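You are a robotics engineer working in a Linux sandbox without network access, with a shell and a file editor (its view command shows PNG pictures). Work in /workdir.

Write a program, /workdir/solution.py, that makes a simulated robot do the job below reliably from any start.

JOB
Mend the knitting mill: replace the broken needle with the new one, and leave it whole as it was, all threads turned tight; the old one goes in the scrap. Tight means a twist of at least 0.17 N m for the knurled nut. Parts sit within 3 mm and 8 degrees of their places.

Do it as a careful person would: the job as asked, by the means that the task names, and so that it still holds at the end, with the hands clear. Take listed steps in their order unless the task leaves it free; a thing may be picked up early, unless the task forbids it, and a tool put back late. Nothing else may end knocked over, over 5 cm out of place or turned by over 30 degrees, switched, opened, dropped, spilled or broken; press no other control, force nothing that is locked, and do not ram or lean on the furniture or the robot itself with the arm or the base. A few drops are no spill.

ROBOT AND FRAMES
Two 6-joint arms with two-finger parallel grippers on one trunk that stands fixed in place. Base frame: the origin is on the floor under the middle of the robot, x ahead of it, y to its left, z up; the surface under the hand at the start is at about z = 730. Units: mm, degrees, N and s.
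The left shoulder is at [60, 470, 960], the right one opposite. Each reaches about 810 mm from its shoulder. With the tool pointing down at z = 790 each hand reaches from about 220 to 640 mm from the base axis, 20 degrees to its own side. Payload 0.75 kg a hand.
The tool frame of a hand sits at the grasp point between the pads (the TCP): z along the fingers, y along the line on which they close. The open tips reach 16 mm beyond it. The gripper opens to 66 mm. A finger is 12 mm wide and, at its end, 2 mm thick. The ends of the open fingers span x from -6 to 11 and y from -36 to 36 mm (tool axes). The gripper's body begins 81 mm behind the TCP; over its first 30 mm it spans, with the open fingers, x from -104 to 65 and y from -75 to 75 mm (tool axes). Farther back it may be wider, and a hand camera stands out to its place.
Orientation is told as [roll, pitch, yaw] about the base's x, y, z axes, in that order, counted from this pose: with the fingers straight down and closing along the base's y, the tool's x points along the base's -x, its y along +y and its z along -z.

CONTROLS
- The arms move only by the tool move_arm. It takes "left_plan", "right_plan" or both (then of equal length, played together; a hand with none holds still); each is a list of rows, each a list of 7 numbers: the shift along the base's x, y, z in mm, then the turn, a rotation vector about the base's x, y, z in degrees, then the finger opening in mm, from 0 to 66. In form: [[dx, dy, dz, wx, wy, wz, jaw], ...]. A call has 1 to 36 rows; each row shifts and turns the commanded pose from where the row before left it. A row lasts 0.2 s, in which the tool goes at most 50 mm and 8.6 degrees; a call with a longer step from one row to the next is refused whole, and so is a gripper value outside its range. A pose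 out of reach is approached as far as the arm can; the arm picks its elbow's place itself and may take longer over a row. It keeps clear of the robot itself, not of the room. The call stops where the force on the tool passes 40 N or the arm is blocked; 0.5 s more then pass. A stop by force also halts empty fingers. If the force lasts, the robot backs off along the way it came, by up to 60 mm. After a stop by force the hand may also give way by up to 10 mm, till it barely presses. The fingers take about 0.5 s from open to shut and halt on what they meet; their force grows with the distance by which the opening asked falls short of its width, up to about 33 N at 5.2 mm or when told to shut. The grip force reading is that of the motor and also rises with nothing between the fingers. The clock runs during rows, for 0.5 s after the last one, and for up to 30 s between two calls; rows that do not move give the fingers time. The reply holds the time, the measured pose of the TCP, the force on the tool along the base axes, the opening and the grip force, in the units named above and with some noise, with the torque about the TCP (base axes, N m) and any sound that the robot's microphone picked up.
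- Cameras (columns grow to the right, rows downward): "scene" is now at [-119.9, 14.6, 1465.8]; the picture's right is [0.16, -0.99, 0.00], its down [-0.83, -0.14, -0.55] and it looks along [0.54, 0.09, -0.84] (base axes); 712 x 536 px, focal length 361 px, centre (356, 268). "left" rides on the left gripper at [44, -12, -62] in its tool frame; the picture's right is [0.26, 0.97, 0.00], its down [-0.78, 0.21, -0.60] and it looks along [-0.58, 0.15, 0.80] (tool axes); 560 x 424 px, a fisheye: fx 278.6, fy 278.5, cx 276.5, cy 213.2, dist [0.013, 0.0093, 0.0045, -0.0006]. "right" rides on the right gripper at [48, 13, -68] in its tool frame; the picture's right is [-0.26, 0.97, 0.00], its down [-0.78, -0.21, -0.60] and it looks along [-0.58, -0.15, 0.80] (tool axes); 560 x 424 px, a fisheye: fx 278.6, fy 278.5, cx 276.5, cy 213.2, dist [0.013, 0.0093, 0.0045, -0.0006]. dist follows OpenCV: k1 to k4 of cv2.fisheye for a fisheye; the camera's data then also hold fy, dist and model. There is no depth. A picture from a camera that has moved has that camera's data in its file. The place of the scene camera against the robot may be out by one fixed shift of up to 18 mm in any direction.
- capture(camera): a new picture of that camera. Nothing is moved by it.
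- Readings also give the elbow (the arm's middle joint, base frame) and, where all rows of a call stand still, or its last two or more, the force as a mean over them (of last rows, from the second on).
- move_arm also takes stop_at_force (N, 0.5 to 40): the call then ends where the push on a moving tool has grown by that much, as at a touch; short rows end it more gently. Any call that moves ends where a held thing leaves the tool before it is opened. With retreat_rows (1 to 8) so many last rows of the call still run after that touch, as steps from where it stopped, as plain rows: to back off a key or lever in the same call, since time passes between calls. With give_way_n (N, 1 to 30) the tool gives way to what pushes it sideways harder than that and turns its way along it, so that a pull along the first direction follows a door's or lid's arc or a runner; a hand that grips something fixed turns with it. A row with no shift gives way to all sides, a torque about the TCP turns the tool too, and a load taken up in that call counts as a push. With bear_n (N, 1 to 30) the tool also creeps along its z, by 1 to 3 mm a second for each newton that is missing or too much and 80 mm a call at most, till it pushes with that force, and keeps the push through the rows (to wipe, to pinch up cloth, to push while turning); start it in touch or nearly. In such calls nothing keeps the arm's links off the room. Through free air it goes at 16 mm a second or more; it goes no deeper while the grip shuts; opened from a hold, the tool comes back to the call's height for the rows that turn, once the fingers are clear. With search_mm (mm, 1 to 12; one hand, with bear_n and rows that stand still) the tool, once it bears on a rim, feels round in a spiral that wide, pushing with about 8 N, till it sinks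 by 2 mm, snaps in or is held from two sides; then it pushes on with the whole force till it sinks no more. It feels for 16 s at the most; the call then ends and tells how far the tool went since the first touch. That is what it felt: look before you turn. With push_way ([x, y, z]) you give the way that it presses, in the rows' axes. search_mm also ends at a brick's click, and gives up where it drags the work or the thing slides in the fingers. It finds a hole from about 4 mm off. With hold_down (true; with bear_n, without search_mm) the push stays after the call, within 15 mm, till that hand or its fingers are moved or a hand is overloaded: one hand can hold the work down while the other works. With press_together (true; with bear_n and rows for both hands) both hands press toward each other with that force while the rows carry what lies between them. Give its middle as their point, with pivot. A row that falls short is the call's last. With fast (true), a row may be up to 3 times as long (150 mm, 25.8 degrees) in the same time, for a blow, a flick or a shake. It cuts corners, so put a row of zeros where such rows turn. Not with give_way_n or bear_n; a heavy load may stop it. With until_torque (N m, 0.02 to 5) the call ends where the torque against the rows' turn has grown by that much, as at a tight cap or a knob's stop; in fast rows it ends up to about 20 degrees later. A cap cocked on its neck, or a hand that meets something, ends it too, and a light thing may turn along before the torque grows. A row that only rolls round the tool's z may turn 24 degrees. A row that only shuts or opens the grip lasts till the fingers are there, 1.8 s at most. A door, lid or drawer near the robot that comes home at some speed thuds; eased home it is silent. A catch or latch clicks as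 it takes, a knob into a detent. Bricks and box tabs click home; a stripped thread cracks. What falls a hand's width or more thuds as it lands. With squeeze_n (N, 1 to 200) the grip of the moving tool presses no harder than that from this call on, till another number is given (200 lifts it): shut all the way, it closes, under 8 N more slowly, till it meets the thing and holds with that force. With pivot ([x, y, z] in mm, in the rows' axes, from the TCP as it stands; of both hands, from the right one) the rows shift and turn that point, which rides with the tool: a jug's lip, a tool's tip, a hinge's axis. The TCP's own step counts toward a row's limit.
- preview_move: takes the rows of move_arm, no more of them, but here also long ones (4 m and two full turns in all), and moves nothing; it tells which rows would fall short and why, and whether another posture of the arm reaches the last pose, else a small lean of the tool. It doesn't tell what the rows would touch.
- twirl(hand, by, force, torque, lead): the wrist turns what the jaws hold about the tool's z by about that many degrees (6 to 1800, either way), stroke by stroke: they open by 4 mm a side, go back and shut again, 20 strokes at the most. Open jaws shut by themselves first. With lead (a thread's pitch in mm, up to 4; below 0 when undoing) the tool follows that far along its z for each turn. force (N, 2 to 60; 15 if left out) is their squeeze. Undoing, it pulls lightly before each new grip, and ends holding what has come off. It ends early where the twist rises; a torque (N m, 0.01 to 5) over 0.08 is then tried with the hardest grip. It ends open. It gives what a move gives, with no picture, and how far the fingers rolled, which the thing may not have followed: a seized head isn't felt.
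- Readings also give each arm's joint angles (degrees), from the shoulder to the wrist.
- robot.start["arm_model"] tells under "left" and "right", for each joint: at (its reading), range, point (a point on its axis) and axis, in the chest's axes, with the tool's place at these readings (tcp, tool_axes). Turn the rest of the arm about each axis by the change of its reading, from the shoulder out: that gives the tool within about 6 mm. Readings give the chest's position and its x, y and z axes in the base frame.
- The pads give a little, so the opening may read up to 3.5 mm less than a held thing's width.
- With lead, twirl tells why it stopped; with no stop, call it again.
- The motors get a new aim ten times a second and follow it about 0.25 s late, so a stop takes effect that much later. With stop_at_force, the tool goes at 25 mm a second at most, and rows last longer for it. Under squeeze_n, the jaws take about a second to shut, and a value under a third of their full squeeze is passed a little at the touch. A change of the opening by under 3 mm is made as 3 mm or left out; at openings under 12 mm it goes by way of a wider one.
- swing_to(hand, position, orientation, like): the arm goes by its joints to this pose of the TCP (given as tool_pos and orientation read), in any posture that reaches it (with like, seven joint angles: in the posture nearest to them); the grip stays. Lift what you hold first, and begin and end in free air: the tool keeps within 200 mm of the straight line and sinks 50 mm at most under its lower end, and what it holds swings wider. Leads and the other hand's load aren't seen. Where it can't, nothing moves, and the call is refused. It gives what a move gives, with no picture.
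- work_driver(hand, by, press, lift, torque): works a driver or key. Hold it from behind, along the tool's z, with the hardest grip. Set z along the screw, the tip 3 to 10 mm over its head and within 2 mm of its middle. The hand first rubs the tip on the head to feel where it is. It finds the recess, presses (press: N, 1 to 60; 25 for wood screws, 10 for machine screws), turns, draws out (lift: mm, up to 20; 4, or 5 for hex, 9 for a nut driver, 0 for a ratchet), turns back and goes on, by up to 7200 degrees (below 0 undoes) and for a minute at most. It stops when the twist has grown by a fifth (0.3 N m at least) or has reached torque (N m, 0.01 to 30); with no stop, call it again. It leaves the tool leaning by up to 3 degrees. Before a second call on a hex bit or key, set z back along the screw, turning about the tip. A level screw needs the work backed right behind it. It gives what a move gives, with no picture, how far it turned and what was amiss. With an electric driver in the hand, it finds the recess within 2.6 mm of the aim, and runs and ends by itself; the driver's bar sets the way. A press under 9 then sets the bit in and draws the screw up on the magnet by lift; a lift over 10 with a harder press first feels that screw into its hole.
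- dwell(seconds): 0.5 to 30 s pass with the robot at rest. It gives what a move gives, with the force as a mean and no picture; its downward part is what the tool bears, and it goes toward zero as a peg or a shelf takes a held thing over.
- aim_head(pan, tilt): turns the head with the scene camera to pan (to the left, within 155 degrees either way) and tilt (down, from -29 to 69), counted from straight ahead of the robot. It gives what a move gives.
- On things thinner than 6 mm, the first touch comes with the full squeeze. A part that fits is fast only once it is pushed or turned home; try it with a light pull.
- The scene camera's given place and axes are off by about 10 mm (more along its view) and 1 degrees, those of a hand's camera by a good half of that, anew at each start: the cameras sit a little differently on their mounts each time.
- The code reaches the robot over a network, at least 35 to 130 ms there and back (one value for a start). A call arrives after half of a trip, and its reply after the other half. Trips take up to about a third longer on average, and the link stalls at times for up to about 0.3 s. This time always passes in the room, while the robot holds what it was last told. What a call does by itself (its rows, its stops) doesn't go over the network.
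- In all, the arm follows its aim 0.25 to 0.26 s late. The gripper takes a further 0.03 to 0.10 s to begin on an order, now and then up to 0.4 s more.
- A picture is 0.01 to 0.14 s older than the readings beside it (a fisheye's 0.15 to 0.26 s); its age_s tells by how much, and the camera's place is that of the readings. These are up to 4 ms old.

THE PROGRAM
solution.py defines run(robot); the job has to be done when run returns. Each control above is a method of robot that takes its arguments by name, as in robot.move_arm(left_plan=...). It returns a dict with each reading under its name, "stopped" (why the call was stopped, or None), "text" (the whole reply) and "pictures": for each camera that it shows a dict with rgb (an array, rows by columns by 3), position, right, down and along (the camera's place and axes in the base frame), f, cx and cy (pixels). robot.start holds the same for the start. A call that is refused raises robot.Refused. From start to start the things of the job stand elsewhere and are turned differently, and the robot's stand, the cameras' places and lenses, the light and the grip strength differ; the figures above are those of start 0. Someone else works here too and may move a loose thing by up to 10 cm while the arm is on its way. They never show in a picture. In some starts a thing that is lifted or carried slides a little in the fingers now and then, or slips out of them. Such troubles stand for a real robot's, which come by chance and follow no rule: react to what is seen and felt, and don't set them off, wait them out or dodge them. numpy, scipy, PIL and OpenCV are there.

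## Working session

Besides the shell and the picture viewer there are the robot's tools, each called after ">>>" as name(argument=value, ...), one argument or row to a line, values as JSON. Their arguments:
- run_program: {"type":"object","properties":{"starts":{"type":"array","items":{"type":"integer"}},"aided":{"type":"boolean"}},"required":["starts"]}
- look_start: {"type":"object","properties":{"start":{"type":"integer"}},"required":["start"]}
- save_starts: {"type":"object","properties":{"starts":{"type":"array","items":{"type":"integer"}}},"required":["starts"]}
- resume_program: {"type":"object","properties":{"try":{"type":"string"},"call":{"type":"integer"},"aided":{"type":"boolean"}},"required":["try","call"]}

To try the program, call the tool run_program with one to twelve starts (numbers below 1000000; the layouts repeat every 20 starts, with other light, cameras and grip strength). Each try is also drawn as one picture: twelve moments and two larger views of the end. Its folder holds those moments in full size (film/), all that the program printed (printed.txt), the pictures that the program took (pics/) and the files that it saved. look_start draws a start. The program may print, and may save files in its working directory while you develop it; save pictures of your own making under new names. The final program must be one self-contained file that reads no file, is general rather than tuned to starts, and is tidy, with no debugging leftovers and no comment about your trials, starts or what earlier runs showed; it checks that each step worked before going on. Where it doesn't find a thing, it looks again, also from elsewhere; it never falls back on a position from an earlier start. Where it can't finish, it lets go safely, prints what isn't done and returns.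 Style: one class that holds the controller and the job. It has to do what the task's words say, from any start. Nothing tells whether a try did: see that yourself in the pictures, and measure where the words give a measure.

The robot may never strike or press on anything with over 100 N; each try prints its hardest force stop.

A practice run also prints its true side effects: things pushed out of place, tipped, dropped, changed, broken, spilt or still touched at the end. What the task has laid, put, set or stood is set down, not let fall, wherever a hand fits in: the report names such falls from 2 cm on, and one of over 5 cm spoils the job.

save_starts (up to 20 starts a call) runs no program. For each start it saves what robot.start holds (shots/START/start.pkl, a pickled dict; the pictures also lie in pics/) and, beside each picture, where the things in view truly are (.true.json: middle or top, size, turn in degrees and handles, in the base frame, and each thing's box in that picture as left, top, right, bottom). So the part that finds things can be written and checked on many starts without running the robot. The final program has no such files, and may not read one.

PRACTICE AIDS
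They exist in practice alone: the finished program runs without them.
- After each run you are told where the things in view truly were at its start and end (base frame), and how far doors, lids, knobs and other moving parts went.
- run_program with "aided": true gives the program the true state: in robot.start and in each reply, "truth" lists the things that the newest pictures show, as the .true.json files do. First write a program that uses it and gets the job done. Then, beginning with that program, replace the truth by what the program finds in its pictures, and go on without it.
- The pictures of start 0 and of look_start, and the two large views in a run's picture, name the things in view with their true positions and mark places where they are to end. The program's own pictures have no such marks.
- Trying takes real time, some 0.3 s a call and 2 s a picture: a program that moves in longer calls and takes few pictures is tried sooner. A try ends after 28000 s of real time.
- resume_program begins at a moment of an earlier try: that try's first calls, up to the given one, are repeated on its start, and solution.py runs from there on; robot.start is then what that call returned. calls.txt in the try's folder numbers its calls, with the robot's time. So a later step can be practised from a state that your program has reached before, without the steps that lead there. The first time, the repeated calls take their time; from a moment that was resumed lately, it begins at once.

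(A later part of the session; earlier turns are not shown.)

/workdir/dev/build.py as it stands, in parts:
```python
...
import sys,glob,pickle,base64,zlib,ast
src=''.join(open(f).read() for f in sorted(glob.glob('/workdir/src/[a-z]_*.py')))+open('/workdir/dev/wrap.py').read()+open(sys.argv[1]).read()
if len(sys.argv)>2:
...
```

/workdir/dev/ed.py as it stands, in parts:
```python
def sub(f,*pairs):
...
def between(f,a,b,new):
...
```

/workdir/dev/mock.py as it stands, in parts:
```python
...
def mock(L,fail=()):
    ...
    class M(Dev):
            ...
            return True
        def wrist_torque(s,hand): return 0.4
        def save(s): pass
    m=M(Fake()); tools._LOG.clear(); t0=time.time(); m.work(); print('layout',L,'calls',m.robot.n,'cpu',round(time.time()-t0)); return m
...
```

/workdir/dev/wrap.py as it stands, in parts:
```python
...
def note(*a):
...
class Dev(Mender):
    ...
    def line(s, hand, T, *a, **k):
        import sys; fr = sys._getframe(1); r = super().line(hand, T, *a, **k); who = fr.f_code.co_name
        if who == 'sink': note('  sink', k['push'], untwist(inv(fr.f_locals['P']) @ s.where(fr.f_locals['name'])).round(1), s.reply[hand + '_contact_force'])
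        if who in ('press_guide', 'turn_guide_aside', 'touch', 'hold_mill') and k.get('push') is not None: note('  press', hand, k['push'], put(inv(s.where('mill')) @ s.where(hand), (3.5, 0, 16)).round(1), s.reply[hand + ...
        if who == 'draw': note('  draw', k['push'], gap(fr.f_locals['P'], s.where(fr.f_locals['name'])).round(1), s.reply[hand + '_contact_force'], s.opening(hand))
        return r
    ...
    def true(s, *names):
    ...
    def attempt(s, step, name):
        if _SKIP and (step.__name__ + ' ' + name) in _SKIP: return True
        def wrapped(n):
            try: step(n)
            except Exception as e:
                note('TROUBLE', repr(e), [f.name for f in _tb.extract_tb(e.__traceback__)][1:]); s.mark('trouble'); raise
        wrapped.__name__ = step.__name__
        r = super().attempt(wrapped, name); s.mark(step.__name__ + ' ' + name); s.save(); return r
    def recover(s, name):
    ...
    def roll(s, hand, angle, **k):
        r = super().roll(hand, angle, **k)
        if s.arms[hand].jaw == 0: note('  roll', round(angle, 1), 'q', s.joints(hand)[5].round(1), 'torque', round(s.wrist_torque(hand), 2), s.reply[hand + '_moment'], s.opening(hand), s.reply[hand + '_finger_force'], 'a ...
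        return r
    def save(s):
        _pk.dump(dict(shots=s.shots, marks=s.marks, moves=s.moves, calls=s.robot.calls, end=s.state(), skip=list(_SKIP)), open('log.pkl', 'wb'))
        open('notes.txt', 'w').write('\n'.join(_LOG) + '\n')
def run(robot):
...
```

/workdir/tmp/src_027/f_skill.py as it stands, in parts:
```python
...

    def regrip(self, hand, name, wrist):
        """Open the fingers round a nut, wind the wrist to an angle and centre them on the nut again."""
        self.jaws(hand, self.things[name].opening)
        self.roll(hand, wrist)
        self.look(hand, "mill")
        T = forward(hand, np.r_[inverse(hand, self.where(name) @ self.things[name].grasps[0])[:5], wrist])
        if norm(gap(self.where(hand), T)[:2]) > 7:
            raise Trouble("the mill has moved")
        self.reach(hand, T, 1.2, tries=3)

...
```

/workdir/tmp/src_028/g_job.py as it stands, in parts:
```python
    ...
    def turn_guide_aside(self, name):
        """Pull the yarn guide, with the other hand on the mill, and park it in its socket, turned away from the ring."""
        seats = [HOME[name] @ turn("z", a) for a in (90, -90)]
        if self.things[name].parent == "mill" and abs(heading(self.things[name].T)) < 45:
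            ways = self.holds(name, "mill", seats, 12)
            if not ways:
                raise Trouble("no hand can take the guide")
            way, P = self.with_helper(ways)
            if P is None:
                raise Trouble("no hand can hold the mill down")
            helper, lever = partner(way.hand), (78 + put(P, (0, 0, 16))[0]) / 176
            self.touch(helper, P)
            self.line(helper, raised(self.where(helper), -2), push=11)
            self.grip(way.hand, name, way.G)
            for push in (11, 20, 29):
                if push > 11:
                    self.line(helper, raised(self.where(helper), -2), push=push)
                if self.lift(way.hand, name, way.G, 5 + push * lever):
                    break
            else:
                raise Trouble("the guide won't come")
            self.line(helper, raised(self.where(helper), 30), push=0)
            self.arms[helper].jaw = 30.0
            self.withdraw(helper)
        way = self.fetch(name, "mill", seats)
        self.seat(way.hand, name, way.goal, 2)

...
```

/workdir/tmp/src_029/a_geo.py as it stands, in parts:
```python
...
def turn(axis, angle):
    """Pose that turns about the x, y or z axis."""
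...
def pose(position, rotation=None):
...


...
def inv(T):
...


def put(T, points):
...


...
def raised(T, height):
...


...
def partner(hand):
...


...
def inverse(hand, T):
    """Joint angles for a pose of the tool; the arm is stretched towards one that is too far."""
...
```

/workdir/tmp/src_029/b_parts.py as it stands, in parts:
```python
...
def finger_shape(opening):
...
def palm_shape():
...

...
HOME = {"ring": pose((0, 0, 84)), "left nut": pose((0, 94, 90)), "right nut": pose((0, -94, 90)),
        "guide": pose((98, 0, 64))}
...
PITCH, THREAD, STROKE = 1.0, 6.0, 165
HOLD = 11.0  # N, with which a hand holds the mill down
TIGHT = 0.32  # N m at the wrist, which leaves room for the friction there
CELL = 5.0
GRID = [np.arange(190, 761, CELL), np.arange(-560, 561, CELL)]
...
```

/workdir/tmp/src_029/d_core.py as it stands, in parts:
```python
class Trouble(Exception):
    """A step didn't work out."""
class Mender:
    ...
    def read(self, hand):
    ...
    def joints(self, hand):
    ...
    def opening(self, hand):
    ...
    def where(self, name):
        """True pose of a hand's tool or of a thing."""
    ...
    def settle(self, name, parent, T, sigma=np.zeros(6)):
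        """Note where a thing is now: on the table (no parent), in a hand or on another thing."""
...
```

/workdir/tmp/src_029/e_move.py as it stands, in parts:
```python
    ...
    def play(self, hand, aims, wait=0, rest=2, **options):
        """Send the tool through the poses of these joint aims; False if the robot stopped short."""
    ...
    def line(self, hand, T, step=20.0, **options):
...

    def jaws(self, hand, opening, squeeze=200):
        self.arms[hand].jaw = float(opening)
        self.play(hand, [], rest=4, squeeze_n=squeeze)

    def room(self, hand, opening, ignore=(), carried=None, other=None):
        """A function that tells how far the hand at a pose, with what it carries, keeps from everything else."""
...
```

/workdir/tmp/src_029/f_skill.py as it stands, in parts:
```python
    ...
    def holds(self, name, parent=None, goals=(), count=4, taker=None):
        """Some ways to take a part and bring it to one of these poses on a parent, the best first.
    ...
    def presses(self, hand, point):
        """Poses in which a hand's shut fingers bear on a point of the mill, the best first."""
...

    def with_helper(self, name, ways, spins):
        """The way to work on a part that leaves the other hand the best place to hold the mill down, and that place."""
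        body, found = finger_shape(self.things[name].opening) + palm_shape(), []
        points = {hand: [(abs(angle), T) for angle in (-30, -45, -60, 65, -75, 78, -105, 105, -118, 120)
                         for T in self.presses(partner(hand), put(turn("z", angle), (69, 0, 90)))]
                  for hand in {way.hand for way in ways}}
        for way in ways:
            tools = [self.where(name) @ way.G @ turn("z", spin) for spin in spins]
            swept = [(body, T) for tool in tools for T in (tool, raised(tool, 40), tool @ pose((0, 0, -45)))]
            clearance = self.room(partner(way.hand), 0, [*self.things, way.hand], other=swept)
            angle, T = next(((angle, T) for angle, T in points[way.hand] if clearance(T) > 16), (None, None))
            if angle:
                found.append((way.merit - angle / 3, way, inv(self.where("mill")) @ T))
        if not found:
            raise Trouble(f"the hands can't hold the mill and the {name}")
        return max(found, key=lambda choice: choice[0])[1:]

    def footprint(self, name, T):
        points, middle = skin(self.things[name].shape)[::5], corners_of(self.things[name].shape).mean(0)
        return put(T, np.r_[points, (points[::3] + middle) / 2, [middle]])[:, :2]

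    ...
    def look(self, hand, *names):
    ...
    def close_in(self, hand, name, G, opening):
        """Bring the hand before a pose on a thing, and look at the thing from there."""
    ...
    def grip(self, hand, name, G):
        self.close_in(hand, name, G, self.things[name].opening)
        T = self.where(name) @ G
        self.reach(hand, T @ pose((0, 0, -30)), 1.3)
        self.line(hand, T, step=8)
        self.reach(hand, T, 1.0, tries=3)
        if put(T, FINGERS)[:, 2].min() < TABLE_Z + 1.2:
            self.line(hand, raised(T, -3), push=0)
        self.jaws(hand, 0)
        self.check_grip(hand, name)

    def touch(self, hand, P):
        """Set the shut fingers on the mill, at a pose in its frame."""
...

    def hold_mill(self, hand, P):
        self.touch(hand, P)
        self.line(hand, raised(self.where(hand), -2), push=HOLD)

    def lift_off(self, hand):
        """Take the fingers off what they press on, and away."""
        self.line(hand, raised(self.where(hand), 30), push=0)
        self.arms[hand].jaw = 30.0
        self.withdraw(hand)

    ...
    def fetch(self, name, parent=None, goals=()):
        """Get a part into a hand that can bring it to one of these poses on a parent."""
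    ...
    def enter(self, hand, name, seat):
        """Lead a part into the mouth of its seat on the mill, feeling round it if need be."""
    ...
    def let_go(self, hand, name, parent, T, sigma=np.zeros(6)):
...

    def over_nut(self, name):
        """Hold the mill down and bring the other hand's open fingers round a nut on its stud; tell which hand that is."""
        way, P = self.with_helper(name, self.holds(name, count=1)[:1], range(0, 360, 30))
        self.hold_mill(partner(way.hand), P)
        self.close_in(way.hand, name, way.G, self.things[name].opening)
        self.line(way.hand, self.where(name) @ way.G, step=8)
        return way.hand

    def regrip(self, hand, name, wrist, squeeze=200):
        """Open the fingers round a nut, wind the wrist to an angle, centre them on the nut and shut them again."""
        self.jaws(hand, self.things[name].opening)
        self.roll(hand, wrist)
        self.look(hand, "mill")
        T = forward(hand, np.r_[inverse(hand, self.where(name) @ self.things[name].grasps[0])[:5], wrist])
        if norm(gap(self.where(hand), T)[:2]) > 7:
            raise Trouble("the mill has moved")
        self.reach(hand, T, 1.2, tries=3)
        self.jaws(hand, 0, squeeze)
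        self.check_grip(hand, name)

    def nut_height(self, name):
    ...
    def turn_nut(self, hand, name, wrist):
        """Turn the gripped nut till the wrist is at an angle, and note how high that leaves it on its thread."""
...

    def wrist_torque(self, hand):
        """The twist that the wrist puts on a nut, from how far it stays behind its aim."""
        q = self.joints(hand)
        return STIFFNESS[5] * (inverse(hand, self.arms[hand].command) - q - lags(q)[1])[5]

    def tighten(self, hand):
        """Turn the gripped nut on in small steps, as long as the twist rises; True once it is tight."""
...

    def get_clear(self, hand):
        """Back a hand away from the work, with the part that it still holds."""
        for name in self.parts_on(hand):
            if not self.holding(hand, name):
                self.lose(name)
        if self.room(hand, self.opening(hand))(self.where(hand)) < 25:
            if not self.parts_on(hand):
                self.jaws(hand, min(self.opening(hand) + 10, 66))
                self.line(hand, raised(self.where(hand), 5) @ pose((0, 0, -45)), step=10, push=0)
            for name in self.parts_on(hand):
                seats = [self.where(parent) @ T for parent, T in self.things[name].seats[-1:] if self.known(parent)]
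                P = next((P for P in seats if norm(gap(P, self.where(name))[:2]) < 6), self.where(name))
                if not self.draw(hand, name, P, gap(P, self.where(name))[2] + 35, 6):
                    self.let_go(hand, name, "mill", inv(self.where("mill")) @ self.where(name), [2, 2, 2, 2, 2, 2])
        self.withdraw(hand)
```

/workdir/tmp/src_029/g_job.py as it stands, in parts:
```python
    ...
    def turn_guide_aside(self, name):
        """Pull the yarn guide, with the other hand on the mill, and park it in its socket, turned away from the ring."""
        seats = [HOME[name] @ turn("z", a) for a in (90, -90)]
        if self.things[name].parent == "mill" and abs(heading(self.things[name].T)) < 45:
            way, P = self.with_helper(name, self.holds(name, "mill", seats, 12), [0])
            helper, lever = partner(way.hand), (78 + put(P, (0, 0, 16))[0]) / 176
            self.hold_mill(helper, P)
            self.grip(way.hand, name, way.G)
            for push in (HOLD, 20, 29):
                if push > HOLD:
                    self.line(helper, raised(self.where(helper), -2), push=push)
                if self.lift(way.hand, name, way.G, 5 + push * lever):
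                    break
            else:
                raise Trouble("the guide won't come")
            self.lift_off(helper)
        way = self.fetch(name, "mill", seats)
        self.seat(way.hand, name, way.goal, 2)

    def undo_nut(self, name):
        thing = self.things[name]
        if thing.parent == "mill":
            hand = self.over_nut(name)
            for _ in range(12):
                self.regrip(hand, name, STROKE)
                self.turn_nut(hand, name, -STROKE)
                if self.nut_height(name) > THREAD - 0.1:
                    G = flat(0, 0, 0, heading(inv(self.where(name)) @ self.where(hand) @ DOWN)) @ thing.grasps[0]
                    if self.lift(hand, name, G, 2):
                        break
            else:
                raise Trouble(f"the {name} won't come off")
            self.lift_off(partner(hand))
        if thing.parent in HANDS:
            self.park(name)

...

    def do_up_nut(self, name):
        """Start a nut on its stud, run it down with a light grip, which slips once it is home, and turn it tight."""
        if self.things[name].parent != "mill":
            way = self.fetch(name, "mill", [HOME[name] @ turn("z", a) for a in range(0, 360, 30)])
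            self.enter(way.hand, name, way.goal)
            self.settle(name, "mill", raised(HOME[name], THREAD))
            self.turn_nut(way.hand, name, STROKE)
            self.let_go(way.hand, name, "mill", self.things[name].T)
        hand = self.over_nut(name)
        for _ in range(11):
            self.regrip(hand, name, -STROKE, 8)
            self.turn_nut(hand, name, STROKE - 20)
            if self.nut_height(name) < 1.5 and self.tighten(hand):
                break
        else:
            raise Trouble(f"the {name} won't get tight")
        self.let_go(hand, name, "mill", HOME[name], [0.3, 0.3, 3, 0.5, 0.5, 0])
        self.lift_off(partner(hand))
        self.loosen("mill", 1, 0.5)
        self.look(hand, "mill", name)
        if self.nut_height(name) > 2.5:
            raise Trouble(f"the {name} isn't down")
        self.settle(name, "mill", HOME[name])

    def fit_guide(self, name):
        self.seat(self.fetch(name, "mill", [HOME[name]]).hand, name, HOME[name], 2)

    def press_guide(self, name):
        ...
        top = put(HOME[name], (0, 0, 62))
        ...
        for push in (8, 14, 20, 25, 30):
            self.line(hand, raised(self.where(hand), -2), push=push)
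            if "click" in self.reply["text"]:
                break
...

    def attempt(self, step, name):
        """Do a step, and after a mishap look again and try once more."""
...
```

```bash
cd /workdir && python - <<'E'
import sys; sys.path.insert(0,'dev')
from ed import *
between('f_skill.py','    def over_nut(self, name):','    def regrip(', '''    def over_nut(self, name):
        """Bring a hand's open fingers round a nut on its stud; tell which hand that is."""
        for way in self.holds(name, count=1):
            self.close_in(way.hand, name, way.G, self.things[name].opening)
            self.line(way.hand, self.where(name) @ way.G, step=8)
            return way.hand
        raise Trouble(f"no hand can turn the {name}")

''')
sub('f_skill.py','def regrip(self, hand, name, wrist, squeeze=200):','def regrip(self, hand, name, wrist):','self.jaws(hand, 0, squeeze)','self.jaws(hand, 0)')
between('f_skill.py','    def wrist_torque(','    def get_clear(', '''    def tighten(self, hand, name):
        """Turn the gripped nut on for a stroke, in ever smaller steps as it comes home; True once it is tight.

        A twist that stays firm without rising counts too: it is as much as the fingers and the mill's feet can bear.
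        """
        twists = [0.0] * 8
        while self.joints(hand)[5] < STROKE - 5:
            step = 2 if twists[-1] > SNUG else max(12, 360 * (self.nut_height(name) - 0.7) / PITCH)
            self.turn_nut(hand, name, min(inverse(hand, self.arms[hand].command)[5] + step, STROKE))
            twists.append(self.reply[hand + "_moment"][2])
            if np.median(twists[-3:]) > TIGHT or np.mean(twists[-8:]) > FIRM:
                return True
        return False

''')
between('f_skill.py','    def with_helper(','    def footprint(', '''    def with_helper(self, name, ways):
        """The way to take a part that leaves the other hand the best place to hold the mill down, and that place."""
        body, found = finger_shape(self.things[name].opening) + palm_shape(), []
        points = {hand: [(abs(angle), T) for angle in (-30, -45, -60, 65, -75, 78, -105, 105, -118, 120)
                         for T in self.presses(partner(hand), put(turn("z", angle), (69, 0, 90)))]
                  for hand in {way.hand for way in ways}}
        for way in ways:
            tool = self.where(name) @ way.G
            swept = [(body, T) for T in (tool, raised(tool, 40), tool @ pose((0, 0, -45)))]
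            clearance = self.room(partner(way.hand), 0, [*self.things, way.hand], other=swept)
            angle, T = next(((angle, T) for angle, T in points[way.hand] if clearance(T) > 16), (None, None))
            if angle:
                found.append((way.merit - angle / 3, way, inv(self.where("mill")) @ T))
        if not found:
            raise Trouble(f"the hands can't hold the mill and the {name}")
        return max(found, key=lambda choice: choice[0])[1:]

''')
between('f_skill.py','    def hold_mill(','    def lift_off(','''    def press(self, hand, force):
        self.line(hand, raised(self.where(hand), -2), push=force)

''')
sub('e_move.py','''    def jaws(self, hand, opening, squeeze=200):
        self.arms[hand].jaw = float(opening)
        self.play(hand, [], rest=4, squeeze_n=squeeze)''','''    def jaws(self, hand, opening):
        self.arms[hand].jaw = float(opening)
        self.play(hand, [], rest=4)''')
sub('b_parts.py','''HOLD = 11.0  # N, with which a hand holds the mill down
TIGHT = 0.32  # N m at the wrist, which leaves room for the friction there
''','''HOLDS = (11, 20, 29)  # N, with which a hand holds the mill down while the other one pulls
SNUG, FIRM, TIGHT = 0.17, 0.25, 0.36  # N m as read, which is up to 0.1 more than a nut gets
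''')
sub('g_job.py','''self.holds(name, "mill", seats, 12), [0])''','''self.holds(name, "mill", seats, 12))''',
'''            self.hold_mill(helper, P)
            self.grip(way.hand, name, way.G)
            for push in (HOLD, 20, 29):
                if push > HOLD:
                    self.line(helper, raised(self.where(helper), -2), push=push)
''','''            self.touch(helper, P)
            self.press(helper, HOLDS[0])
            self.grip(way.hand, name, way.G)
            for push in HOLDS:
                if push > HOLDS[0]:
                    self.press(helper, push)
''','''                raise Trouble(f"the {name} won't come off")
            self.lift_off(partner(hand))
''','''                raise Trouble(f"the {name} won't come off")
''','''            self.line(hand, raised(self.where(hand), -2), push=push)
            if "click"''','''            self.press(hand, push)
            if "click"''')
between('g_job.py','    def do_up_nut(','    def fit_guide(','''    def do_up_nut(self, name):
        """Start a nut on its stud, run it down and turn it tight."""
        if self.things[name].parent == "mill":
            self.settle(name, "mill", raised(HOME[name], np.clip(self.nut_height(name) - 1, 0, THREAD)))
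            hand = self.over_nut(name)
        else:
            way = self.fetch(name, "mill", [HOME[name] @ turn("z", a) for a in range(0, 360, 30)])
            hand = way.hand
            self.enter(hand, name, way.goal)
            self.settle(name, "mill", raised(HOME[name], THREAD))
            self.turn_nut(hand, name, STROKE)
        for _ in range(10):
            self.regrip(hand, name, -STROKE)
            if self.tighten(hand, name):
                break
        else:
            raise Trouble(f"the {name} won't get tight")
        self.let_go(hand, name, "mill", HOME[name], [0.3, 0.3, 3, 0.5, 0.5, 0])
        self.look(hand, "mill", name)
        if self.nut_height(name) > 2.5:
            raise Trouble(f"the {name} isn't down")
        self.settle(name, "mill", HOME[name])

''')
import re
s=open('dev/wrap.py').read()
s=s.replace("'torque', round(s.wrist_torque(hand), 2), ","").replace("who in ('press_guide', 'turn_guide_aside', 'touch', 'hold_mill')","who in ('press', 'touch')")
s=s.replace("""        if s.arms[hand].jaw == 0: note('  roll', round(angle, 1), 'q', s.joints(hand)[5].round(1), s.reply[hand + '_moment'], s.opening(hand), s.reply[hand + '_finger_force'], 'at', (inv(s.where('mill')) @ s.where(hand))[:3, 3].round(1))
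""","""        if s.arms[hand].jaw == 0:
            item = '%.0f:%.2f' % (s.joints(hand)[5], s.reply[hand + '_moment'][2])
            if ' roll ' in _LOG[-1]: _LOG[-1] += ' ' + item
            else: note('  roll', 'at', (inv(s.where('mill')) @ s.where(hand))[:3, 3].round(1), s.opening(hand), item)
""")
s=s.replace("""        r = super().attempt(wrapped, name); s.mark""","""        r = super().attempt(wrapped, name); s.true(*(['mill', 'nut'] if 'nut' in name else ['guide'] if name == 'guide' else ['@'])); s.mark""")
open('dev/wrap.py','w').write(s)
s=open('dev/mock.py').read()
s=s.replace("        def wrist_torque(s,hand): return 0.4\n","        def tighten(s,hand,name):\n            s.reply[hand+'_moment']=[0,0,0.4*(s.nut_height(name)<1)]; return super().tighten(hand,name)\n")
open('dev/mock.py','w').write(s)
E
sed -n 1,30p dev/tools.py; python dev/build.py dev/full.py && timeout 550 python dev/mock.py 0 19
```

```text
import sys,os,glob,pickle,time,json
import numpy as np, cv2
np.set_printoptions(precision=2,suppress=True,linewidth=200)
sys.path.insert(0,'/workdir/dev')
from mont import mont
def source(): return ''.join(open(f).read() for f in sorted(glob.glob('/workdir/src/[a-z]_*.py')))
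open('/workdir/tmp/sol.py','w').write(source()); sys.path.insert(0,'/workdir/tmp')
from sol import *
def overlay(m,shot,names,scale=2,crop=None,raw=False):
    rgb=shot.lens['rgb'] if raw else shot.rgb.clip(0,255).astype(np.uint8)
    im=cv2.resize(rgb,None,fx=scale,fy=scale,interpolation=cv2.INTER_CUBIC); allp=[]
    for n in names:
        if n not in HANDS and m.things[n].T is None: continue
        own,others=m.split(shot,n); e=outline(shot,own,m.seen_from(shot,n),others,3.)
        for p,a,b in zip(e.pixels,e.a,e.b):
            q=(p+.5)*scale-.5; allp.append(q); cv2.circle(im,(int(q[0]*16),int(q[1]*16)),10,(0,255,255) if a!=b else (255,255,0),-1,cv2.LINE_AA,4)
    if crop and allp:
        c=(np.min(allp,0)+np.max(allp,0))/2; return cv2.getRectSubPix(im,crop,tuple(float(round(x)) for x in c))
    return im
exec(open('/workdir/dev/wrap.py').read())
def load(run):
    return pickle.load(open(sorted(glob.glob(f'/workdir/runs/{run}*/log.pkl'))[0],'rb'))
_ST=pickle.load(open('/workdir/shots/0/start.pkl','rb'))
def revive(log,i,when='after'):
    sh=log['shots'][i]; m=Dev(Record(start=_ST,Refused=Exception)); m.restore(sh['before'])
    p=dict(sh['picture']); p['rgb']=cv2.imdecode(p['rgb'],1); shot=m.develop(sh['camera'],p)
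    if when=='after' and 'after' in sh: m.restore(sh['after'])
    return m,shot
def layout(s):
    """A Dev with the things of layout s and both hands withdrawn."""
The mill is mended.
layout 0 calls 373 cpu 10

The mill is mended.
layout 19 calls 399 cpu 13
```

>>> run_program(
  starts=[1,2,3,4,5,7,8,12,13,17,19,10],
  aided=true,
)

```text
start 1: the program ran to its end; ended at 972 s after 573 calls; force stops 4, the hardest at 47 N; side effects: none; picture: runs/030_start1/film.png
truly, at the start (base frame, mm): knitting mill middle [342.0, 52.0, 779.0], turned -108.0 degrees; needle middle [323.0, 1.0, 816.0], turned -108.0 degrees; needle middle [351.0, 0.0, 816.0], turned -78.0 degrees; needle middle [375.0, 13.0, 816.0], turned -48.0 degrees; needle middle [390.0, 37.0, 816.0], turned -18.0 degrees; needle middle [392.0, 65.0, 816.0], turned 12.0 degrees; needle middle [379.0, 89.0, 816.0], turned 42.0 degrees; needle middle [355.0, 104.0, 816.0], turned 72.0 degrees; needle middle [327.0, 106.0, 816.0], turned 102.0 degrees; needle middle [475.0, -201.0, 774.0], turned -118.0 degrees; needle middle [287.0, 69.0, 816.0], turned 162.0 degrees; needle middle [286.0, 41.0, 816.0], turned -168.0 degrees; needle middle [299.0, 16.0, 816.0], turned -138.0 degrees; needle ring middle [339.0, 53.0, 828.0], turned -108.0 degrees; yarn guide middle [417.0, 28.0, 825.0], turned -108.0 degrees; knurled nut middle [367.0, 143.0, 830.0], turned -108.0 degrees
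truly, at the end (base frame, mm): knitting mill middle [339.0, 43.0, 779.0], turned -99.0 degrees; needle middle [327.0, -10.0, 816.0], turned -99.0 degrees; needle middle [355.0, -7.0, 816.0], turned -69.0 degrees; needle middle [377.0, 9.0, 816.0], turned -39.0 degrees; needle middle [389.0, 34.0, 816.0], turned -11.0 degrees; needle middle [387.0, 62.0, 816.0], turned 21.0 degrees; needle middle [370.0, 85.0, 816.0], turned 51.0 degrees; needle middle [345.0, 96.0, 816.0], turned 81.0 degrees; needle middle [317.0, 94.0, 816.0], turned 111.0 degrees; needle middle [294.0, 78.0, 816.0], turned 141.0 degrees; needle middle [283.0, 52.0, 816.0], turned 171.0 degrees; needle middle [286.0, 24.0, 816.0], turned -160.0 degrees; needle middle [302.0, 1.0, 816.0], turned -130.0 degrees; needle ring middle [337.0, 43.0, 828.0], turned -99.0 degrees; yarn guide middle [416.0, 30.0, 825.0], turned -99.0 degrees; knurled nut middle [351.0, 136.0, 830.0], turned 26.0 degrees
The mill is mended.

start 2: the program ran to its end; ended at 849 s after 475 calls; force stops 4, the hardest at 49 N; side effects: none; picture: runs/030_start2/film.png
truly, at the start (base frame, mm): knitting mill middle [287.0, -87.0, 779.0], turned -39.0 degrees; needle middle [327.0, -124.0, 816.0], turned -39.0 degrees; needle middle [338.0, -98.0, 816.0], turned -9.0 degrees; needle middle [336.0, -70.0, 816.0], turned 21.0 degrees; needle middle [320.0, -48.0, 816.0], turned 51.0 degrees; needle middle [294.0, -36.0, 816.0], turned 81.0 degrees; needle middle [266.0, -39.0, 816.0], turned 111.0 degrees; needle middle [244.0, -55.0, 816.0], turned 141.0 degrees; needle middle [232.0, -80.0, 816.0], turned 171.0 degrees; needle middle [507.0, -274.0, 774.0], turned -101.0 degrees; needle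 middle [251.0, -131.0, 816.0], turned -129.0 degrees; needle middle [276.0, -143.0, 816.0], turned -99.0 degrees; needle middle [304.0, -140.0, 816.0], turned -69.0 degrees; needle ring middle [285.0, -89.0, 828.0], turned -39.0 degrees; yarn guide middle [337.0, -26.0, 825.0], turned -39.0 degrees; knurled nut middle [213.0, -30.0, 830.0], turned -39.0 degrees
truly, at the end (base frame, mm): knitting mill middle [284.0, -87.0, 779.0], turned -45.0 degrees; needle middle [320.0, -126.0, 816.0], turned -45.0 degrees; needle middle [334.0, -103.0, 816.0], turned -15.0 degrees; needle middle [334.0, -74.0, 816.0], turned 15.0 degrees; needle middle [320.0, -51.0, 816.0], turned 45.0 degrees; needle middle [296.0, -37.0, 816.0], turned 75.0 degrees; needle middle [267.0, -37.0, 816.0], turned 105.0 degrees; needle middle [244.0, -51.0, 816.0], turned 135.0 degrees; needle middle [230.0, -75.0, 816.0], turned 165.0 degrees; needle middle [230.0, -103.0, 816.0], turned -165.0 degrees; needle middle [244.0, -127.0, 816.0], turned -135.0 degrees; needle middle [269.0, -141.0, 816.0], turned -105.0 degrees; needle middle [296.0, -141.0, 816.0], turned -75.0 degrees; needle ring middle [283.0, -89.0, 828.0], turned -45.0 degrees; yarn guide middle [339.0, -31.0, 826.0], turned -45.0 degrees; knurled nut middle [215.0, -23.0, 830.0], turned -100.0 degrees
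The mill is mended.

start 3: the program ran to its end; ended at 987 s after 550 calls; force stops 5, the hardest at 68 N; side effects: none; picture: runs/030_start3/film.png
truly, at the start (base frame, mm): knitting mill middle [299.0, -39.0, 779.0], turned -52.0 degrees; needle middle [329.0, -84.0, 816.0], turned -52.0 degrees; needle middle [346.0, -61.0, 816.0], turned -22.0 degrees; needle middle [350.0, -34.0, 816.0], turned 8.0 degrees; needle middle [339.0, -8.0, 816.0], turned 38.0 degrees; needle middle [317.0, 9.0, 816.0], turned 68.0 degrees; needle middle [289.0, 13.0, 816.0], turned 98.0 degrees; needle middle [263.0, 2.0, 816.0], turned 128.0 degrees; needle middle [246.0, -20.0, 816.0], turned 158.0 degrees; needle middle [516.0, -87.0, 774.0], turned -77.0 degrees; needle middle [253.0, -74.0, 816.0], turned -142.0 degrees; needle middle [275.0, -91.0, 816.0], turned -112.0 degrees; needle middle [303.0, -94.0, 816.0], turned -82.0 degrees; needle ring middle [296.0, -41.0, 828.0], turned -52.0 degrees; yarn guide middle [361.0, 9.0, 825.0], turned -52.0 degrees; knurled nut middle [239.0, 34.0, 830.0], turned -52.0 degrees
truly, at the end (base frame, mm): knitting mill middle [308.0, -153.0, 779.0], turned 16.0 degrees; needle middle [360.0, -141.0, 816.0], turned 16.0 degrees; needle middle [346.0, -117.0, 816.0], turned 46.0 degrees; needle middle [322.0, -103.0, 816.0], turned 76.0 degrees; needle middle [293.0, -104.0, 816.0], turned 106.0 degrees; needle middle [270.0, -118.0, 816.0], turned 136.0 degrees; needle middle [256.0, -142.0, 816.0], turned 166.0 degrees; needle middle [257.0, -171.0, 816.0], turned -164.0 degrees; needle middle [271.0, -195.0, 816.0], turned -134.0 degrees; needle middle [296.0, -209.0, 816.0], turned -104.0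 degrees; needle middle [323.0, -207.0, 816.0], turned -74.0 degrees; needle middle [347.0, -193.0, 816.0], turned -44.0 degrees; needle middle [361.0, -168.0, 816.0], turned -14.0 degrees; needle ring middle [309.0, -156.0, 828.0], turned 16.0 degrees; yarn guide middle [286.0, -77.0, 825.0], turned 16.0 degrees; knurled nut middle [218.0, -182.0, 830.0], turned -67.0 degrees
press_guide: the guide isn't home
press_guide: the guide isn't home
The mill is mended.

start 4: the program ran to its end; ended at 879 s after 500 calls; force stops 4, the hardest at 54 N; side effects: none; picture: runs/030_start4/film.png
truly, at the start (base frame, mm): knitting mill middle [323.0, -154.0, 779.0], turned -68.0 degrees; needle middle [340.0, -205.0, 816.0], turned -68.0 degrees; needle middle [363.0, -188.0, 816.0], turned -38.0 degrees; needle middle [374.0, -162.0, 816.0], turned -8.0 degrees; needle middle [370.0, -135.0, 816.0], turned 22.0 degrees; needle middle [353.0, -112.0, 816.0], turned 52.0 degrees; needle middle [328.0, -101.0, 816.0], turned 82.0 degrees; needle middle [300.0, -105.0, 816.0], turned 112.0 degrees; needle middle [278.0, -122.0, 816.0], turned 142.0 degrees; needle middle [513.0, -205.0, 774.0], turned -101.0 degrees; needle middle [270.0, -175.0, 816.0], turned -158.0 degrees; needle middle [287.0, -198.0, 816.0], turned -128.0 degrees; needle middle [313.0, -208.0, 816.0], turned -98.0 degrees; needle ring middle [320.0, -155.0, 828.0], turned -68.0 degrees; yarn guide middle [396.0, -124.0, 825.0], turned -68.0 degrees; knurled nut middle [285.0, -68.0, 830.0], turned -68.0 degrees
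truly, at the end (base frame, mm): knitting mill middle [319.0, -157.0, 779.0], turned -63.0 degrees; needle middle [340.0, -207.0, 816.0], turned -63.0 degrees; needle middle [361.0, -188.0, 816.0], turned -33.0 degrees; needle middle [369.0, -162.0, 816.0], turned -3.0 degrees; needle middle [364.0, -135.0, 816.0], turned 27.0 degrees; needle middle [345.0, -114.0, 816.0], turned 57.0 degrees; needle middle [318.0, -105.0, 816.0], turned 87.0 degrees; needle middle [291.0, -111.0, 816.0], turned 117.0 degrees; needle middle [271.0, -129.0, 816.0], turned 147.0 degrees; needle middle [262.0, -156.0, 816.0], turned 177.0 degrees; needle middle [268.0, -183.0, 816.0], turned -153.0 degrees; needle middle [287.0, -204.0, 816.0], turned -123.0 degrees; needle middle [313.0, -212.0, 816.0], turned -93.0 degrees; needle ring middle [316.0, -160.0, 828.0], turned -63.0 degrees; yarn guide middle [388.0, -122.0, 825.0], turned -63.0 degrees; knurled nut middle [273.0, -75.0, 830.0], turned -163.0 degrees
fit_needle: the right hand has no clear way
The mill is mended.

start 5: the program ran to its end; ended at 966 s after 534 calls; force stops 4, the hardest at 48 N; side effects: none; picture: runs/030_start5/film.png
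truly, at the start (base frame, mm): knitting mill middle [310.0, -34.0, 779.0], turned -97.0 degrees; needle middle [299.0, -87.0, 816.0], turned -97.0 degrees; needle middle [327.0, -84.0, 816.0], turned -67.0 degrees; needle middle [349.0, -67.0, 816.0], turned -37.0 degrees; needle middle [360.0, -41.0, 816.0], turned -7.0 degrees; needle middle [356.0, -13.0, 816.0], turned 23.0 degrees; needle middle [339.0, 9.0, 816.0], turned 53.0 degrees; needle middle [314.0, 20.0, 816.0], turned 83.0 degrees; needle middle [286.0, 16.0, 816.0], turned 113.0 degrees; needle middle [482.0, -296.0, 774.0], turned -83.0 degrees; needle middle [253.0, -27.0, 816.0], turned 173.0 degrees; needle middle [257.0, -55.0, 816.0], turned -157.0 degrees; needle middle [274.0, -77.0, 816.0], turned -127.0 degrees; needle ring middle [307.0, -34.0, 828.0], turned -97.0 degrees; yarn guide middle [387.0, -44.0, 825.0], turned -97.0 degrees; knurled nut middle [319.0, 59.0, 830.0], turned -97.0 degrees
truly, at the end (base frame, mm): knitting mill middle [307.0, -34.0, 779.0], turned -97.0 degrees; needle middle [298.0, -87.0, 816.0], turned -97.0 degrees; needle middle [326.0, -83.0, 816.0], turned -67.0 degrees; needle middle [347.0, -66.0, 816.0], turned -37.0 degrees; needle middle [358.0, -40.0, 816.0], turned -7.0 degrees; needle middle [354.0, -12.0, 816.0], turned 23.0 degrees; needle middle [336.0, 10.0, 816.0], turned 53.0 degrees; needle middle [310.0, 20.0, 816.0], turned 83.0 degrees; needle middle [283.0, 16.0, 816.0], turned 113.0 degrees; needle middle [261.0, -1.0, 816.0], turned 143.0 degrees; needle middle [250.0, -27.0, 816.0], turned 173.0 degrees; needle middle [255.0, -55.0, 816.0], turned -157.0 degrees; needle middle [272.0, -77.0, 816.0], turned -127.0 degrees; needle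 ring middle [304.0, -34.0, 828.0], turned -97.0 degrees; yarn guide middle [385.0, -43.0, 825.0], turned -97.0 degrees; knurled nut middle [315.0, 60.0, 830.0], turned -73.0 degrees
do_up_nut: the left nut isn't where it was
do_up_nut: no hand can carry the left nut
The mill is mended.

start 7: the program ran to its end; ended at 880 s after 505 calls; force stops 4, the hardest at 48 N; side effects: none; picture: runs/030_start7/film.png
truly, at the start (base frame, mm): knitting mill middle [372.0, -77.0, 779.0], turned -85.0 degrees; needle middle [373.0, -131.0, 816.0], turned -85.0 degrees; needle middle [399.0, -122.0, 816.0], turned -55.0 degrees; needle middle [417.0, -100.0, 816.0], turned -25.0 degrees; needle middle [422.0, -73.0, 816.0], turned 5.0 degrees; needle middle [413.0, -47.0, 816.0], turned 35.0 degrees; needle middle [391.0, -29.0, 816.0], turned 65.0 degrees; needle middle [364.0, -24.0, 816.0], turned 95.0 degrees; needle middle [337.0, -33.0, 816.0], turned 125.0 degrees; needle middle [478.0, -306.0, 774.0], turned -95.0 degrees; needle middle [315.0, -82.0, 816.0], turned -175.0 degrees; needle middle [324.0, -109.0, 816.0], turned -145.0 degrees; needle middle [346.0, -127.0, 816.0], turned -115.0 degrees; needle ring middle [368.0, -78.0, 828.0], turned -85.0 degrees; yarn guide middle [450.0, -70.0, 825.0], turned -85.0 degrees; knurled nut middle [360.0, 16.0, 830.0], turned -85.0 degrees
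truly, at the end (base frame, mm): knitting mill middle [366.0, -76.0, 779.0], turned -91.0 degrees; needle middle [388.0, -123.0, 816.0], turned -61.0 degrees; needle middle [408.0, -103.0, 816.0], turned -31.0 degrees; needle middle [416.0, -77.0, 816.0], turned -1.0 degrees; needle middle [409.0, -49.0, 816.0], turned 29.0 degrees; needle middle [390.0, -30.0, 816.0], turned 59.0 degrees; needle middle [363.0, -22.0, 816.0], turned 89.0 degrees; needle middle [336.0, -29.0, 816.0], turned 119.0 degrees; needle middle [316.0, -48.0, 816.0], turned 149.0 degrees; needle middle [309.0, -75.0, 816.0], turned 179.0 degrees; needle middle [315.0, -102.0, 816.0], turned -151.0 degrees; needle middle [335.0, -122.0, 816.0], turned -121.0 degrees; needle ring middle [363.0, -76.0, 828.0], turned -91.0 degrees; yarn guide middle [444.0, -77.0, 825.0], turned -91.0 degrees; knurled nut middle [364.0, 18.0, 830.0], turned -67.0 degrees; knurled nut middle [361.0, -170.0, 830.0], turned 177.0 degrees
The mill is mended.

start 8: the program ran to its end; ended at 973 s after 527 calls; force stops 4, the hardest at 45 N; side effects: none; picture: runs/030_start8/film.png
truly, at the start (base frame, mm): knitting mill middle [330.0, 10.0, 779.0], turned -63.0 degrees; needle middle [352.0, -39.0, 816.0], turned -63.0 degrees; needle middle [373.0, -21.0, 816.0], turned -33.0 degrees; needle middle [381.0, 6.0, 816.0], turned -3.0 degrees; needle middle [375.0, 33.0, 816.0], turned 27.0 degrees; needle middle [357.0, 54.0, 816.0], turned 57.0 degrees; needle middle [330.0, 63.0, 816.0], turned 87.0 degrees; needle middle [303.0, 57.0, 816.0], turned 117.0 degrees; needle middle [282.0, 38.0, 816.0], turned 147.0 degrees; needle middle [453.0, -194.0, 774.0], turned -89.0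 degrees; needle middle [279.0, -16.0, 816.0], turned -153.0 degrees; needle middle [298.0, -37.0, 816.0], turned -123.0 degrees; needle middle [324.0, -45.0, 816.0], turned -93.0 degrees; needle ring middle [327.0, 9.0, 828.0], turned -63.0 degrees; yarn guide middle [400.0, 46.0, 825.0], turned -63.0 degrees; knurled nut middle [285.0, 92.0, 830.0], turned -63.0 degrees
truly, at the end (base frame, mm): knitting mill middle [332.0, 4.0, 779.0], turned -64.0 degrees; needle middle [352.0, -46.0, 816.0], turned -64.0 degrees; needle middle [373.0, -28.0, 816.0], turned -34.0 degrees; needle middle [383.0, -2.0, 816.0], turned -4.0 degrees; needle middle [377.0, 26.0, 816.0], turned 26.0 degrees; needle middle [359.0, 47.0, 816.0], turned 56.0 degrees; needle middle [333.0, 57.0, 816.0], turned 86.0 degrees; needle middle [305.0, 51.0, 816.0], turned 116.0 degrees; needle middle [284.0, 33.0, 816.0], turned 146.0 degrees; needle middle [275.0, 7.0, 816.0], turned 176.0 degrees; needle middle [280.0, -20.0, 816.0], turned -154.0 degrees; needle middle [299.0, -42.0, 816.0], turned -124.0 degrees; needle middle [325.0, -51.0, 816.0], turned -94.0 degrees; needle ring middle [329.0, 3.0, 828.0], turned -65.0 degrees; yarn guide middle [402.0, 38.0, 825.0], turned -64.0 degrees; knurled nut middle [288.0, 88.0, 830.0], turned 42.0 degrees
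fit_guide: the guide doesn't sit in its place
The mill is mended.

start 12: the program ran to its end; ended at 881 s after 507 calls; force stops 4, the hardest at 48 N; side effects: none; picture: runs/030_start12/film.png
truly, at the start (base frame, mm): knitting mill middle [317.0, 43.0, 779.0], turned -89.0 degrees; needle middle [315.0, -11.0, 816.0], turned -89.0 degrees; needle middle [341.0, -4.0, 816.0], turned -59.0 degrees; needle middle [361.0, 16.0, 816.0], turned -29.0 degrees; needle middle [368.0, 43.0, 816.0], turned 1.0 degrees; needle middle [360.0, 70.0, 816.0], turned 31.0 degrees; needle middle [340.0, 90.0, 816.0], turned 61.0 degrees; needle middle [313.0, 97.0, 816.0], turned 91.0 degrees; needle middle [286.0, 89.0, 816.0], turned 121.0 degrees; needle middle [447.0, -171.0, 774.0], turned -80.0 degrees; needle middle [260.0, 42.0, 816.0], turned -179.0 degrees; needle middle [267.0, 15.0, 816.0], turned -149.0 degrees; needle middle [287.0, -4.0, 816.0], turned -119.0 degrees; needle ring middle [314.0, 43.0, 828.0], turned -89.0 degrees; yarn guide middle [395.0, 44.0, 825.0], turned -89.0 degrees; knurled nut middle [313.0, 137.0, 830.0], turned -89.0 degrees
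truly, at the end (base frame, mm): knitting mill middle [319.0, 47.0, 779.0], turned -89.0 degrees; needle middle [317.0, -7.0, 816.0], turned -89.0 degrees; needle middle [344.0, 0.0, 816.0], turned -59.0 degrees; needle middle [363.0, 20.0, 816.0], turned -29.0 degrees; needle middle [370.0, 47.0, 816.0], turned 1.0 degrees; needle middle [362.0, 74.0, 816.0], turned 31.0 degrees; needle middle [342.0, 94.0, 816.0], turned 61.0 degrees; needle middle [315.0, 101.0, 816.0], turned 91.0 degrees; needle middle [288.0, 93.0, 816.0], turned 121.0 degrees; needle middle [269.0, 73.0, 816.0], turned 151.0 degrees; needle middle [262.0, 46.0, 816.0], turned -179.0 degrees; needle middle [270.0, 19.0, 816.0], turned -149.0 degrees; needle middle [290.0, -1.0, 816.0], turned -119.0 degrees; needle ring middle [316.0, 47.0, 828.0], turned -89.0 degrees; yarn guide middle [398.0, 48.0, 825.0], turned -89.0 degrees; knurled nut middle [315.0, 141.0, 830.0], turned -38.0 degrees
The mill is mended.

start 13: the program ran to its end; ended at 949 s after 526 calls; force stops 4, the hardest at 50 N; side effects: none; picture: runs/030_start13/film.png
truly, at the start (base frame, mm): knitting mill middle [312.0, 84.0, 779.0], turned -93.0 degrees; needle middle [306.0, 30.0, 816.0], turned -93.0 degrees; needle middle [334.0, 36.0, 816.0], turned -63.0 degrees; needle middle [354.0, 55.0, 816.0], turned -33.0 degrees; needle middle [363.0, 82.0, 816.0], turned -3.0 degrees; needle middle [357.0, 109.0, 816.0], turned 27.0 degrees; needle middle [338.0, 130.0, 816.0], turned 57.0 degrees; needle middle [312.0, 138.0, 816.0], turned 87.0 degrees; needle middle [285.0, 132.0, 816.0], turned 117.0 degrees; needle middle [525.0, -206.0, 774.0], turned -95.0 degrees; needle middle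 [255.0, 87.0, 816.0], turned 177.0 degrees; needle middle [261.0, 60.0, 816.0], turned -153.0 degrees; needle middle [280.0, 39.0, 816.0], turned -123.0 degrees; needle ring middle [309.0, 84.0, 828.0], turned -93.0 degrees; yarn guide middle [391.0, 80.0, 825.0], turned -93.0 degrees; knurled nut middle [314.0, 178.0, 830.0], turned -93.0 degrees
truly, at the end (base frame, mm): knitting mill middle [312.0, 80.0, 779.0], turned -92.0 degrees; needle middle [307.0, 26.0, 816.0], turned -92.0 degrees; needle middle [334.0, 32.0, 816.0], turned -62.0 degrees; needle middle [355.0, 51.0, 816.0], turned -32.0 degrees; needle middle [363.0, 78.0, 816.0], turned -2.0 degrees; needle middle [357.0, 105.0, 816.0], turned 28.0 degrees; needle middle [338.0, 125.0, 816.0], turned 58.0 degrees; needle middle [312.0, 134.0, 816.0], turned 88.0 degrees; needle middle [284.0, 128.0, 816.0], turned 118.0 degrees; needle middle [264.0, 109.0, 816.0], turned 148.0 degrees; needle middle [255.0, 82.0, 816.0], turned 178.0 degrees; needle middle [261.0, 55.0, 816.0], turned -153.0 degrees; needle middle [281.0, 34.0, 816.0], turned -122.0 degrees; needle ring middle [309.0, 80.0, 828.0], turned -92.0 degrees; yarn guide middle [391.0, 77.0, 825.0], turned -92.0 degrees; knurled nut middle [313.0, 174.0, 830.0], turned -49.0 degrees
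scrap_needle: the left hand has no clear way
fit_needle: the right hand can't reach
fit_needle: the right hand can't reach
fit_needle: the right hand can't reach
The mill is mended.

start 17: the program ran to its end; ended at 411 s after 215 calls; force stops 3, the hardest at 45 N; side effects: mill base is still touched; picture: runs/030_start17/film.png
truly, at the start (base frame, mm): knitting mill middle [323.0, -269.0, 779.0], turned -84.0 degrees; needle middle [326.0, -323.0, 816.0], turned -84.0 degrees; needle middle [352.0, -313.0, 816.0], turned -54.0 degrees; needle middle [369.0, -291.0, 816.0], turned -24.0 degrees; needle middle [374.0, -263.0, 816.0], turned 6.0 degrees; needle middle [364.0, -237.0, 816.0], turned 36.0 degrees; needle middle [342.0, -220.0, 816.0], turned 66.0 degrees; needle middle [314.0, -215.0, 816.0], turned 96.0 degrees; needle middle [288.0, -225.0, 816.0], turned 126.0 degrees; needle middle [527.0, -314.0, 774.0], turned -92.0 degrees; needle middle [266.0, -275.0, 816.0], turned -174.0 degrees; needle middle [276.0, -301.0, 816.0], turned -144.0 degrees; needle middle [298.0, -318.0, 816.0], turned -114.0 degrees; needle ring middle [320.0, -269.0, 828.0], turned -84.0 degrees; yarn guide middle [401.0, -260.0, 825.0], turned -84.0 degrees; knurled nut middle [310.0, -176.0, 830.0], turned -84.0 degrees
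truly, at the end (base frame, mm): knitting mill middle [256.0, -264.0, 779.0], turned -99.0 degrees; needle middle [244.0, -317.0, 816.0], turned -99.0 degrees; needle middle [272.0, -315.0, 816.0], turned -69.0 degrees; needle middle [295.0, -298.0, 816.0], turned -39.0 degrees; needle middle [306.0, -273.0, 816.0], turned -9.0 degrees; needle middle [304.0, -245.0, 816.0], turned 20.0 degrees; needle middle [287.0, -222.0, 816.0], turned 51.0 degrees; needle middle [262.0, -211.0, 816.0], turned 81.0 degrees; needle middle [234.0, -214.0, 816.0], turned 111.0 degrees; needle middle [527.0, -314.0, 774.0], turned -92.0 degrees; needle middle [200.0, -255.0, 816.0], turned 171.0 degrees; needle middle [203.0, -283.0, 816.0], turned -159.0 degrees; needle middle [219.0, -306.0, 816.0], turned -129.0 degrees; needle ring middle [253.0, -264.0, 828.0], turned -99.0 degrees; yarn guide middle [347.0, -296.0, 826.0], turned -9.0 degrees; knurled nut middle [302.0, -78.0, 741.0], turned 11.0 degrees
turn_guide_aside: the guide won't come
undo_nut: the mill has moved
undo_nut: the mill isn't where it was
undo_nut: no hand can turn the right nut
undo_nut: no hand can turn the right nut
undo_nut: no hand can turn the right nut
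undo_nut: no hand can turn the right nut
undo_nut: no hand can turn the right nut
Not done: undo nut (right nut)
Not done: take ring off (ring)
Not done: scrap needle (old needle)
Not done: fit needle (new needle)
Not done: fit ring (ring)
Not done: do up nut (left nut)
Not done: do up nut (right nut)
Not done: fit guide (guide)
Not done: press guide (guide)

start 19: the program ran to its end; ended at 1013 s after 551 calls; force stops 4, the hardest at 46 N; side effects: none; picture: runs/030_start19/film.png
truly, at the start (base frame, mm): knitting mill middle [392.0, 88.0, 779.0], turned -118.0 degrees; needle middle [364.0, 42.0, 816.0], turned -118.0 degrees; needle middle [391.0, 36.0, 816.0], turned -88.0 degrees; needle middle [418.0, 44.0, 816.0], turned -58.0 degrees; needle middle [437.0, 64.0, 816.0], turned -28.0 degrees; needle middle [443.0, 92.0, 816.0], turned 2.0 degrees; needle middle [435.0, 118.0, 816.0], turned 32.0 degrees; needle middle [415.0, 137.0, 816.0], turned 62.0 degrees; needle middle [387.0, 143.0, 816.0], turned 92.0 degrees; needle middle [494.0, -178.0, 774.0], turned -91.0 degrees; needle middle [342.0, 115.0, 816.0], turned 152.0 degrees; needle middle [335.0, 87.0, 816.0], turned -178.0 degrees; needle middle [344.0, 61.0, 816.0], turned -148.0 degrees; needle ring middle [389.0, 90.0, 828.0], turned -118.0 degrees; yarn guide middle [461.0, 52.0, 825.0], turned -118.0 degrees; knurled nut middle [433.0, 173.0, 830.0], turned -118.0 degrees
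truly, at the end (base frame, mm): knitting mill middle [387.0, 86.0, 779.0], turned -114.0 degrees; needle middle [362.0, 38.0, 816.0], turned -114.0 degrees; needle middle [389.0, 34.0, 816.0], turned -84.0 degrees; needle middle [415.0, 44.0, 816.0], turned -55.0 degrees; needle middle [433.0, 65.0, 816.0], turned -25.0 degrees; needle middle [437.0, 92.0, 816.0], turned 6.0 degrees; needle middle [428.0, 118.0, 816.0], turned 36.0 degrees; needle middle [406.0, 136.0, 816.0], turned 66.0 degrees; needle middle [379.0, 141.0, 816.0], turned 96.0 degrees; needle middle [353.0, 131.0, 816.0], turned 126.0 degrees; needle middle [335.0, 110.0, 816.0], turned 156.0 degrees; needle middle [330.0, 82.0, 816.0], turned -174.0 degrees; needle middle [340.0, 56.0, 816.0], turned -144.0 degrees; needle ring middle [383.0, 87.0, 828.0], turned -114.0 degrees; yarn guide middle [458.0, 54.0, 825.0], turned -114.0 degrees; knurled nut middle [423.0, 173.0, 830.0], turned -15.0 degrees
fit_needle: the new needle isn't where it was
The mill is mended.

start 10: the program ran to its end; ended at 326 s after 166 calls; force stops 0; side effects: none; picture: runs/030_start10/film.png
truly, at the start (base frame, mm): knitting mill middle [390.0, 7.0, 779.0], turned -100.0 degrees; needle middle [378.0, -46.0, 816.0], turned -100.0 degrees; needle middle [406.0, -44.0, 816.0], turned -70.0 degrees; needle middle [428.0, -27.0, 816.0], turned -40.0 degrees; needle middle [438.0, 26.0, 816.0], turned 20.0 degrees; needle middle [422.0, 49.0, 816.0], turned 50.0 degrees; needle middle [396.0, 60.0, 816.0], turned 80.0 degrees; needle middle [368.0, 58.0, 816.0], turned 110.0 degrees; needle middle [524.0, -211.0, 774.0], turned -85.0 degrees; needle middle [334.0, 16.0, 816.0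], turned 170.0 degrees; needle middle [336.0, -12.0, 816.0], turned -160.0 degrees; needle middle [352.0, -34.0, 816.0], turned -130.0 degrees; needle ring middle [387.0, 7.0, 828.0], turned -100.0 degrees; yarn guide middle [467.0, -7.0, 825.0], turned -100.0 degrees; knurled nut middle [403.0, 100.0, 830.0], turned -100.0 degrees; knurled nut middle [371.0, -85.0, 830.0], turned -100.0 degrees
truly, at the end (base frame, mm): knitting mill middle [393.0, 5.0, 779.0], turned -97.0 degrees; needle middle [383.0, -48.0, 816.0], turned -97.0 degrees; needle middle [411.0, -45.0, 816.0], turned -67.0 degrees; needle middle [433.0, -28.0, 816.0], turned -37.0 degrees; needle middle [440.0, 26.0, 816.0], turned 23.0 degrees; needle middle [422.0, 48.0, 816.0], turned 53.0 degrees; needle middle [369.0, 55.0, 816.0], turned 113.0 degrees; needle middle [336.0, 12.0, 816.0], turned 173.0 degrees; needle middle [340.0, -16.0, 816.0], turned -157.0 degrees; needle middle [357.0, -38.0, 816.0], turned -127.0 degrees; needle ring middle [389.0, 5.0, 828.0], turned -97.0 degrees; yarn guide middle [489.0, 9.0, 826.0], turned 173.0 degrees; knurled nut middle [339.0, 181.0, 741.0], turned 0.0 degrees; knurled nut middle [303.0, -156.0, 741.0], turned 21.0 degrees; broken needle middle [347.0, 38.0, 816.0], turned 143.0 degrees; mill scrap top [476.0, 287.0, 734.0], turned -76.0 degrees
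me else ['guide'] if name == 'guide' else ['@'])); s.mark(step.__name__ + ' ' + name); s.save(); return r
                                        ~~~~~~^^^^^^^^^^^^^^^^^^^^^^^^^^^^^^^^^^^^^^^^^^^^^^^^^^^^^^^^^^^^^^^^^^^^^^^^^^^^^^^^^^
  File "solution.py", line 1694, in true
    if any(n in t['name'] for n in names): note('    true', t['name'], t['centre'], t['yaw'], t['tilt'], t['foot_top_z'])
                                                                       ~^^^^^^^^^^
KeyError: 'centre'
```

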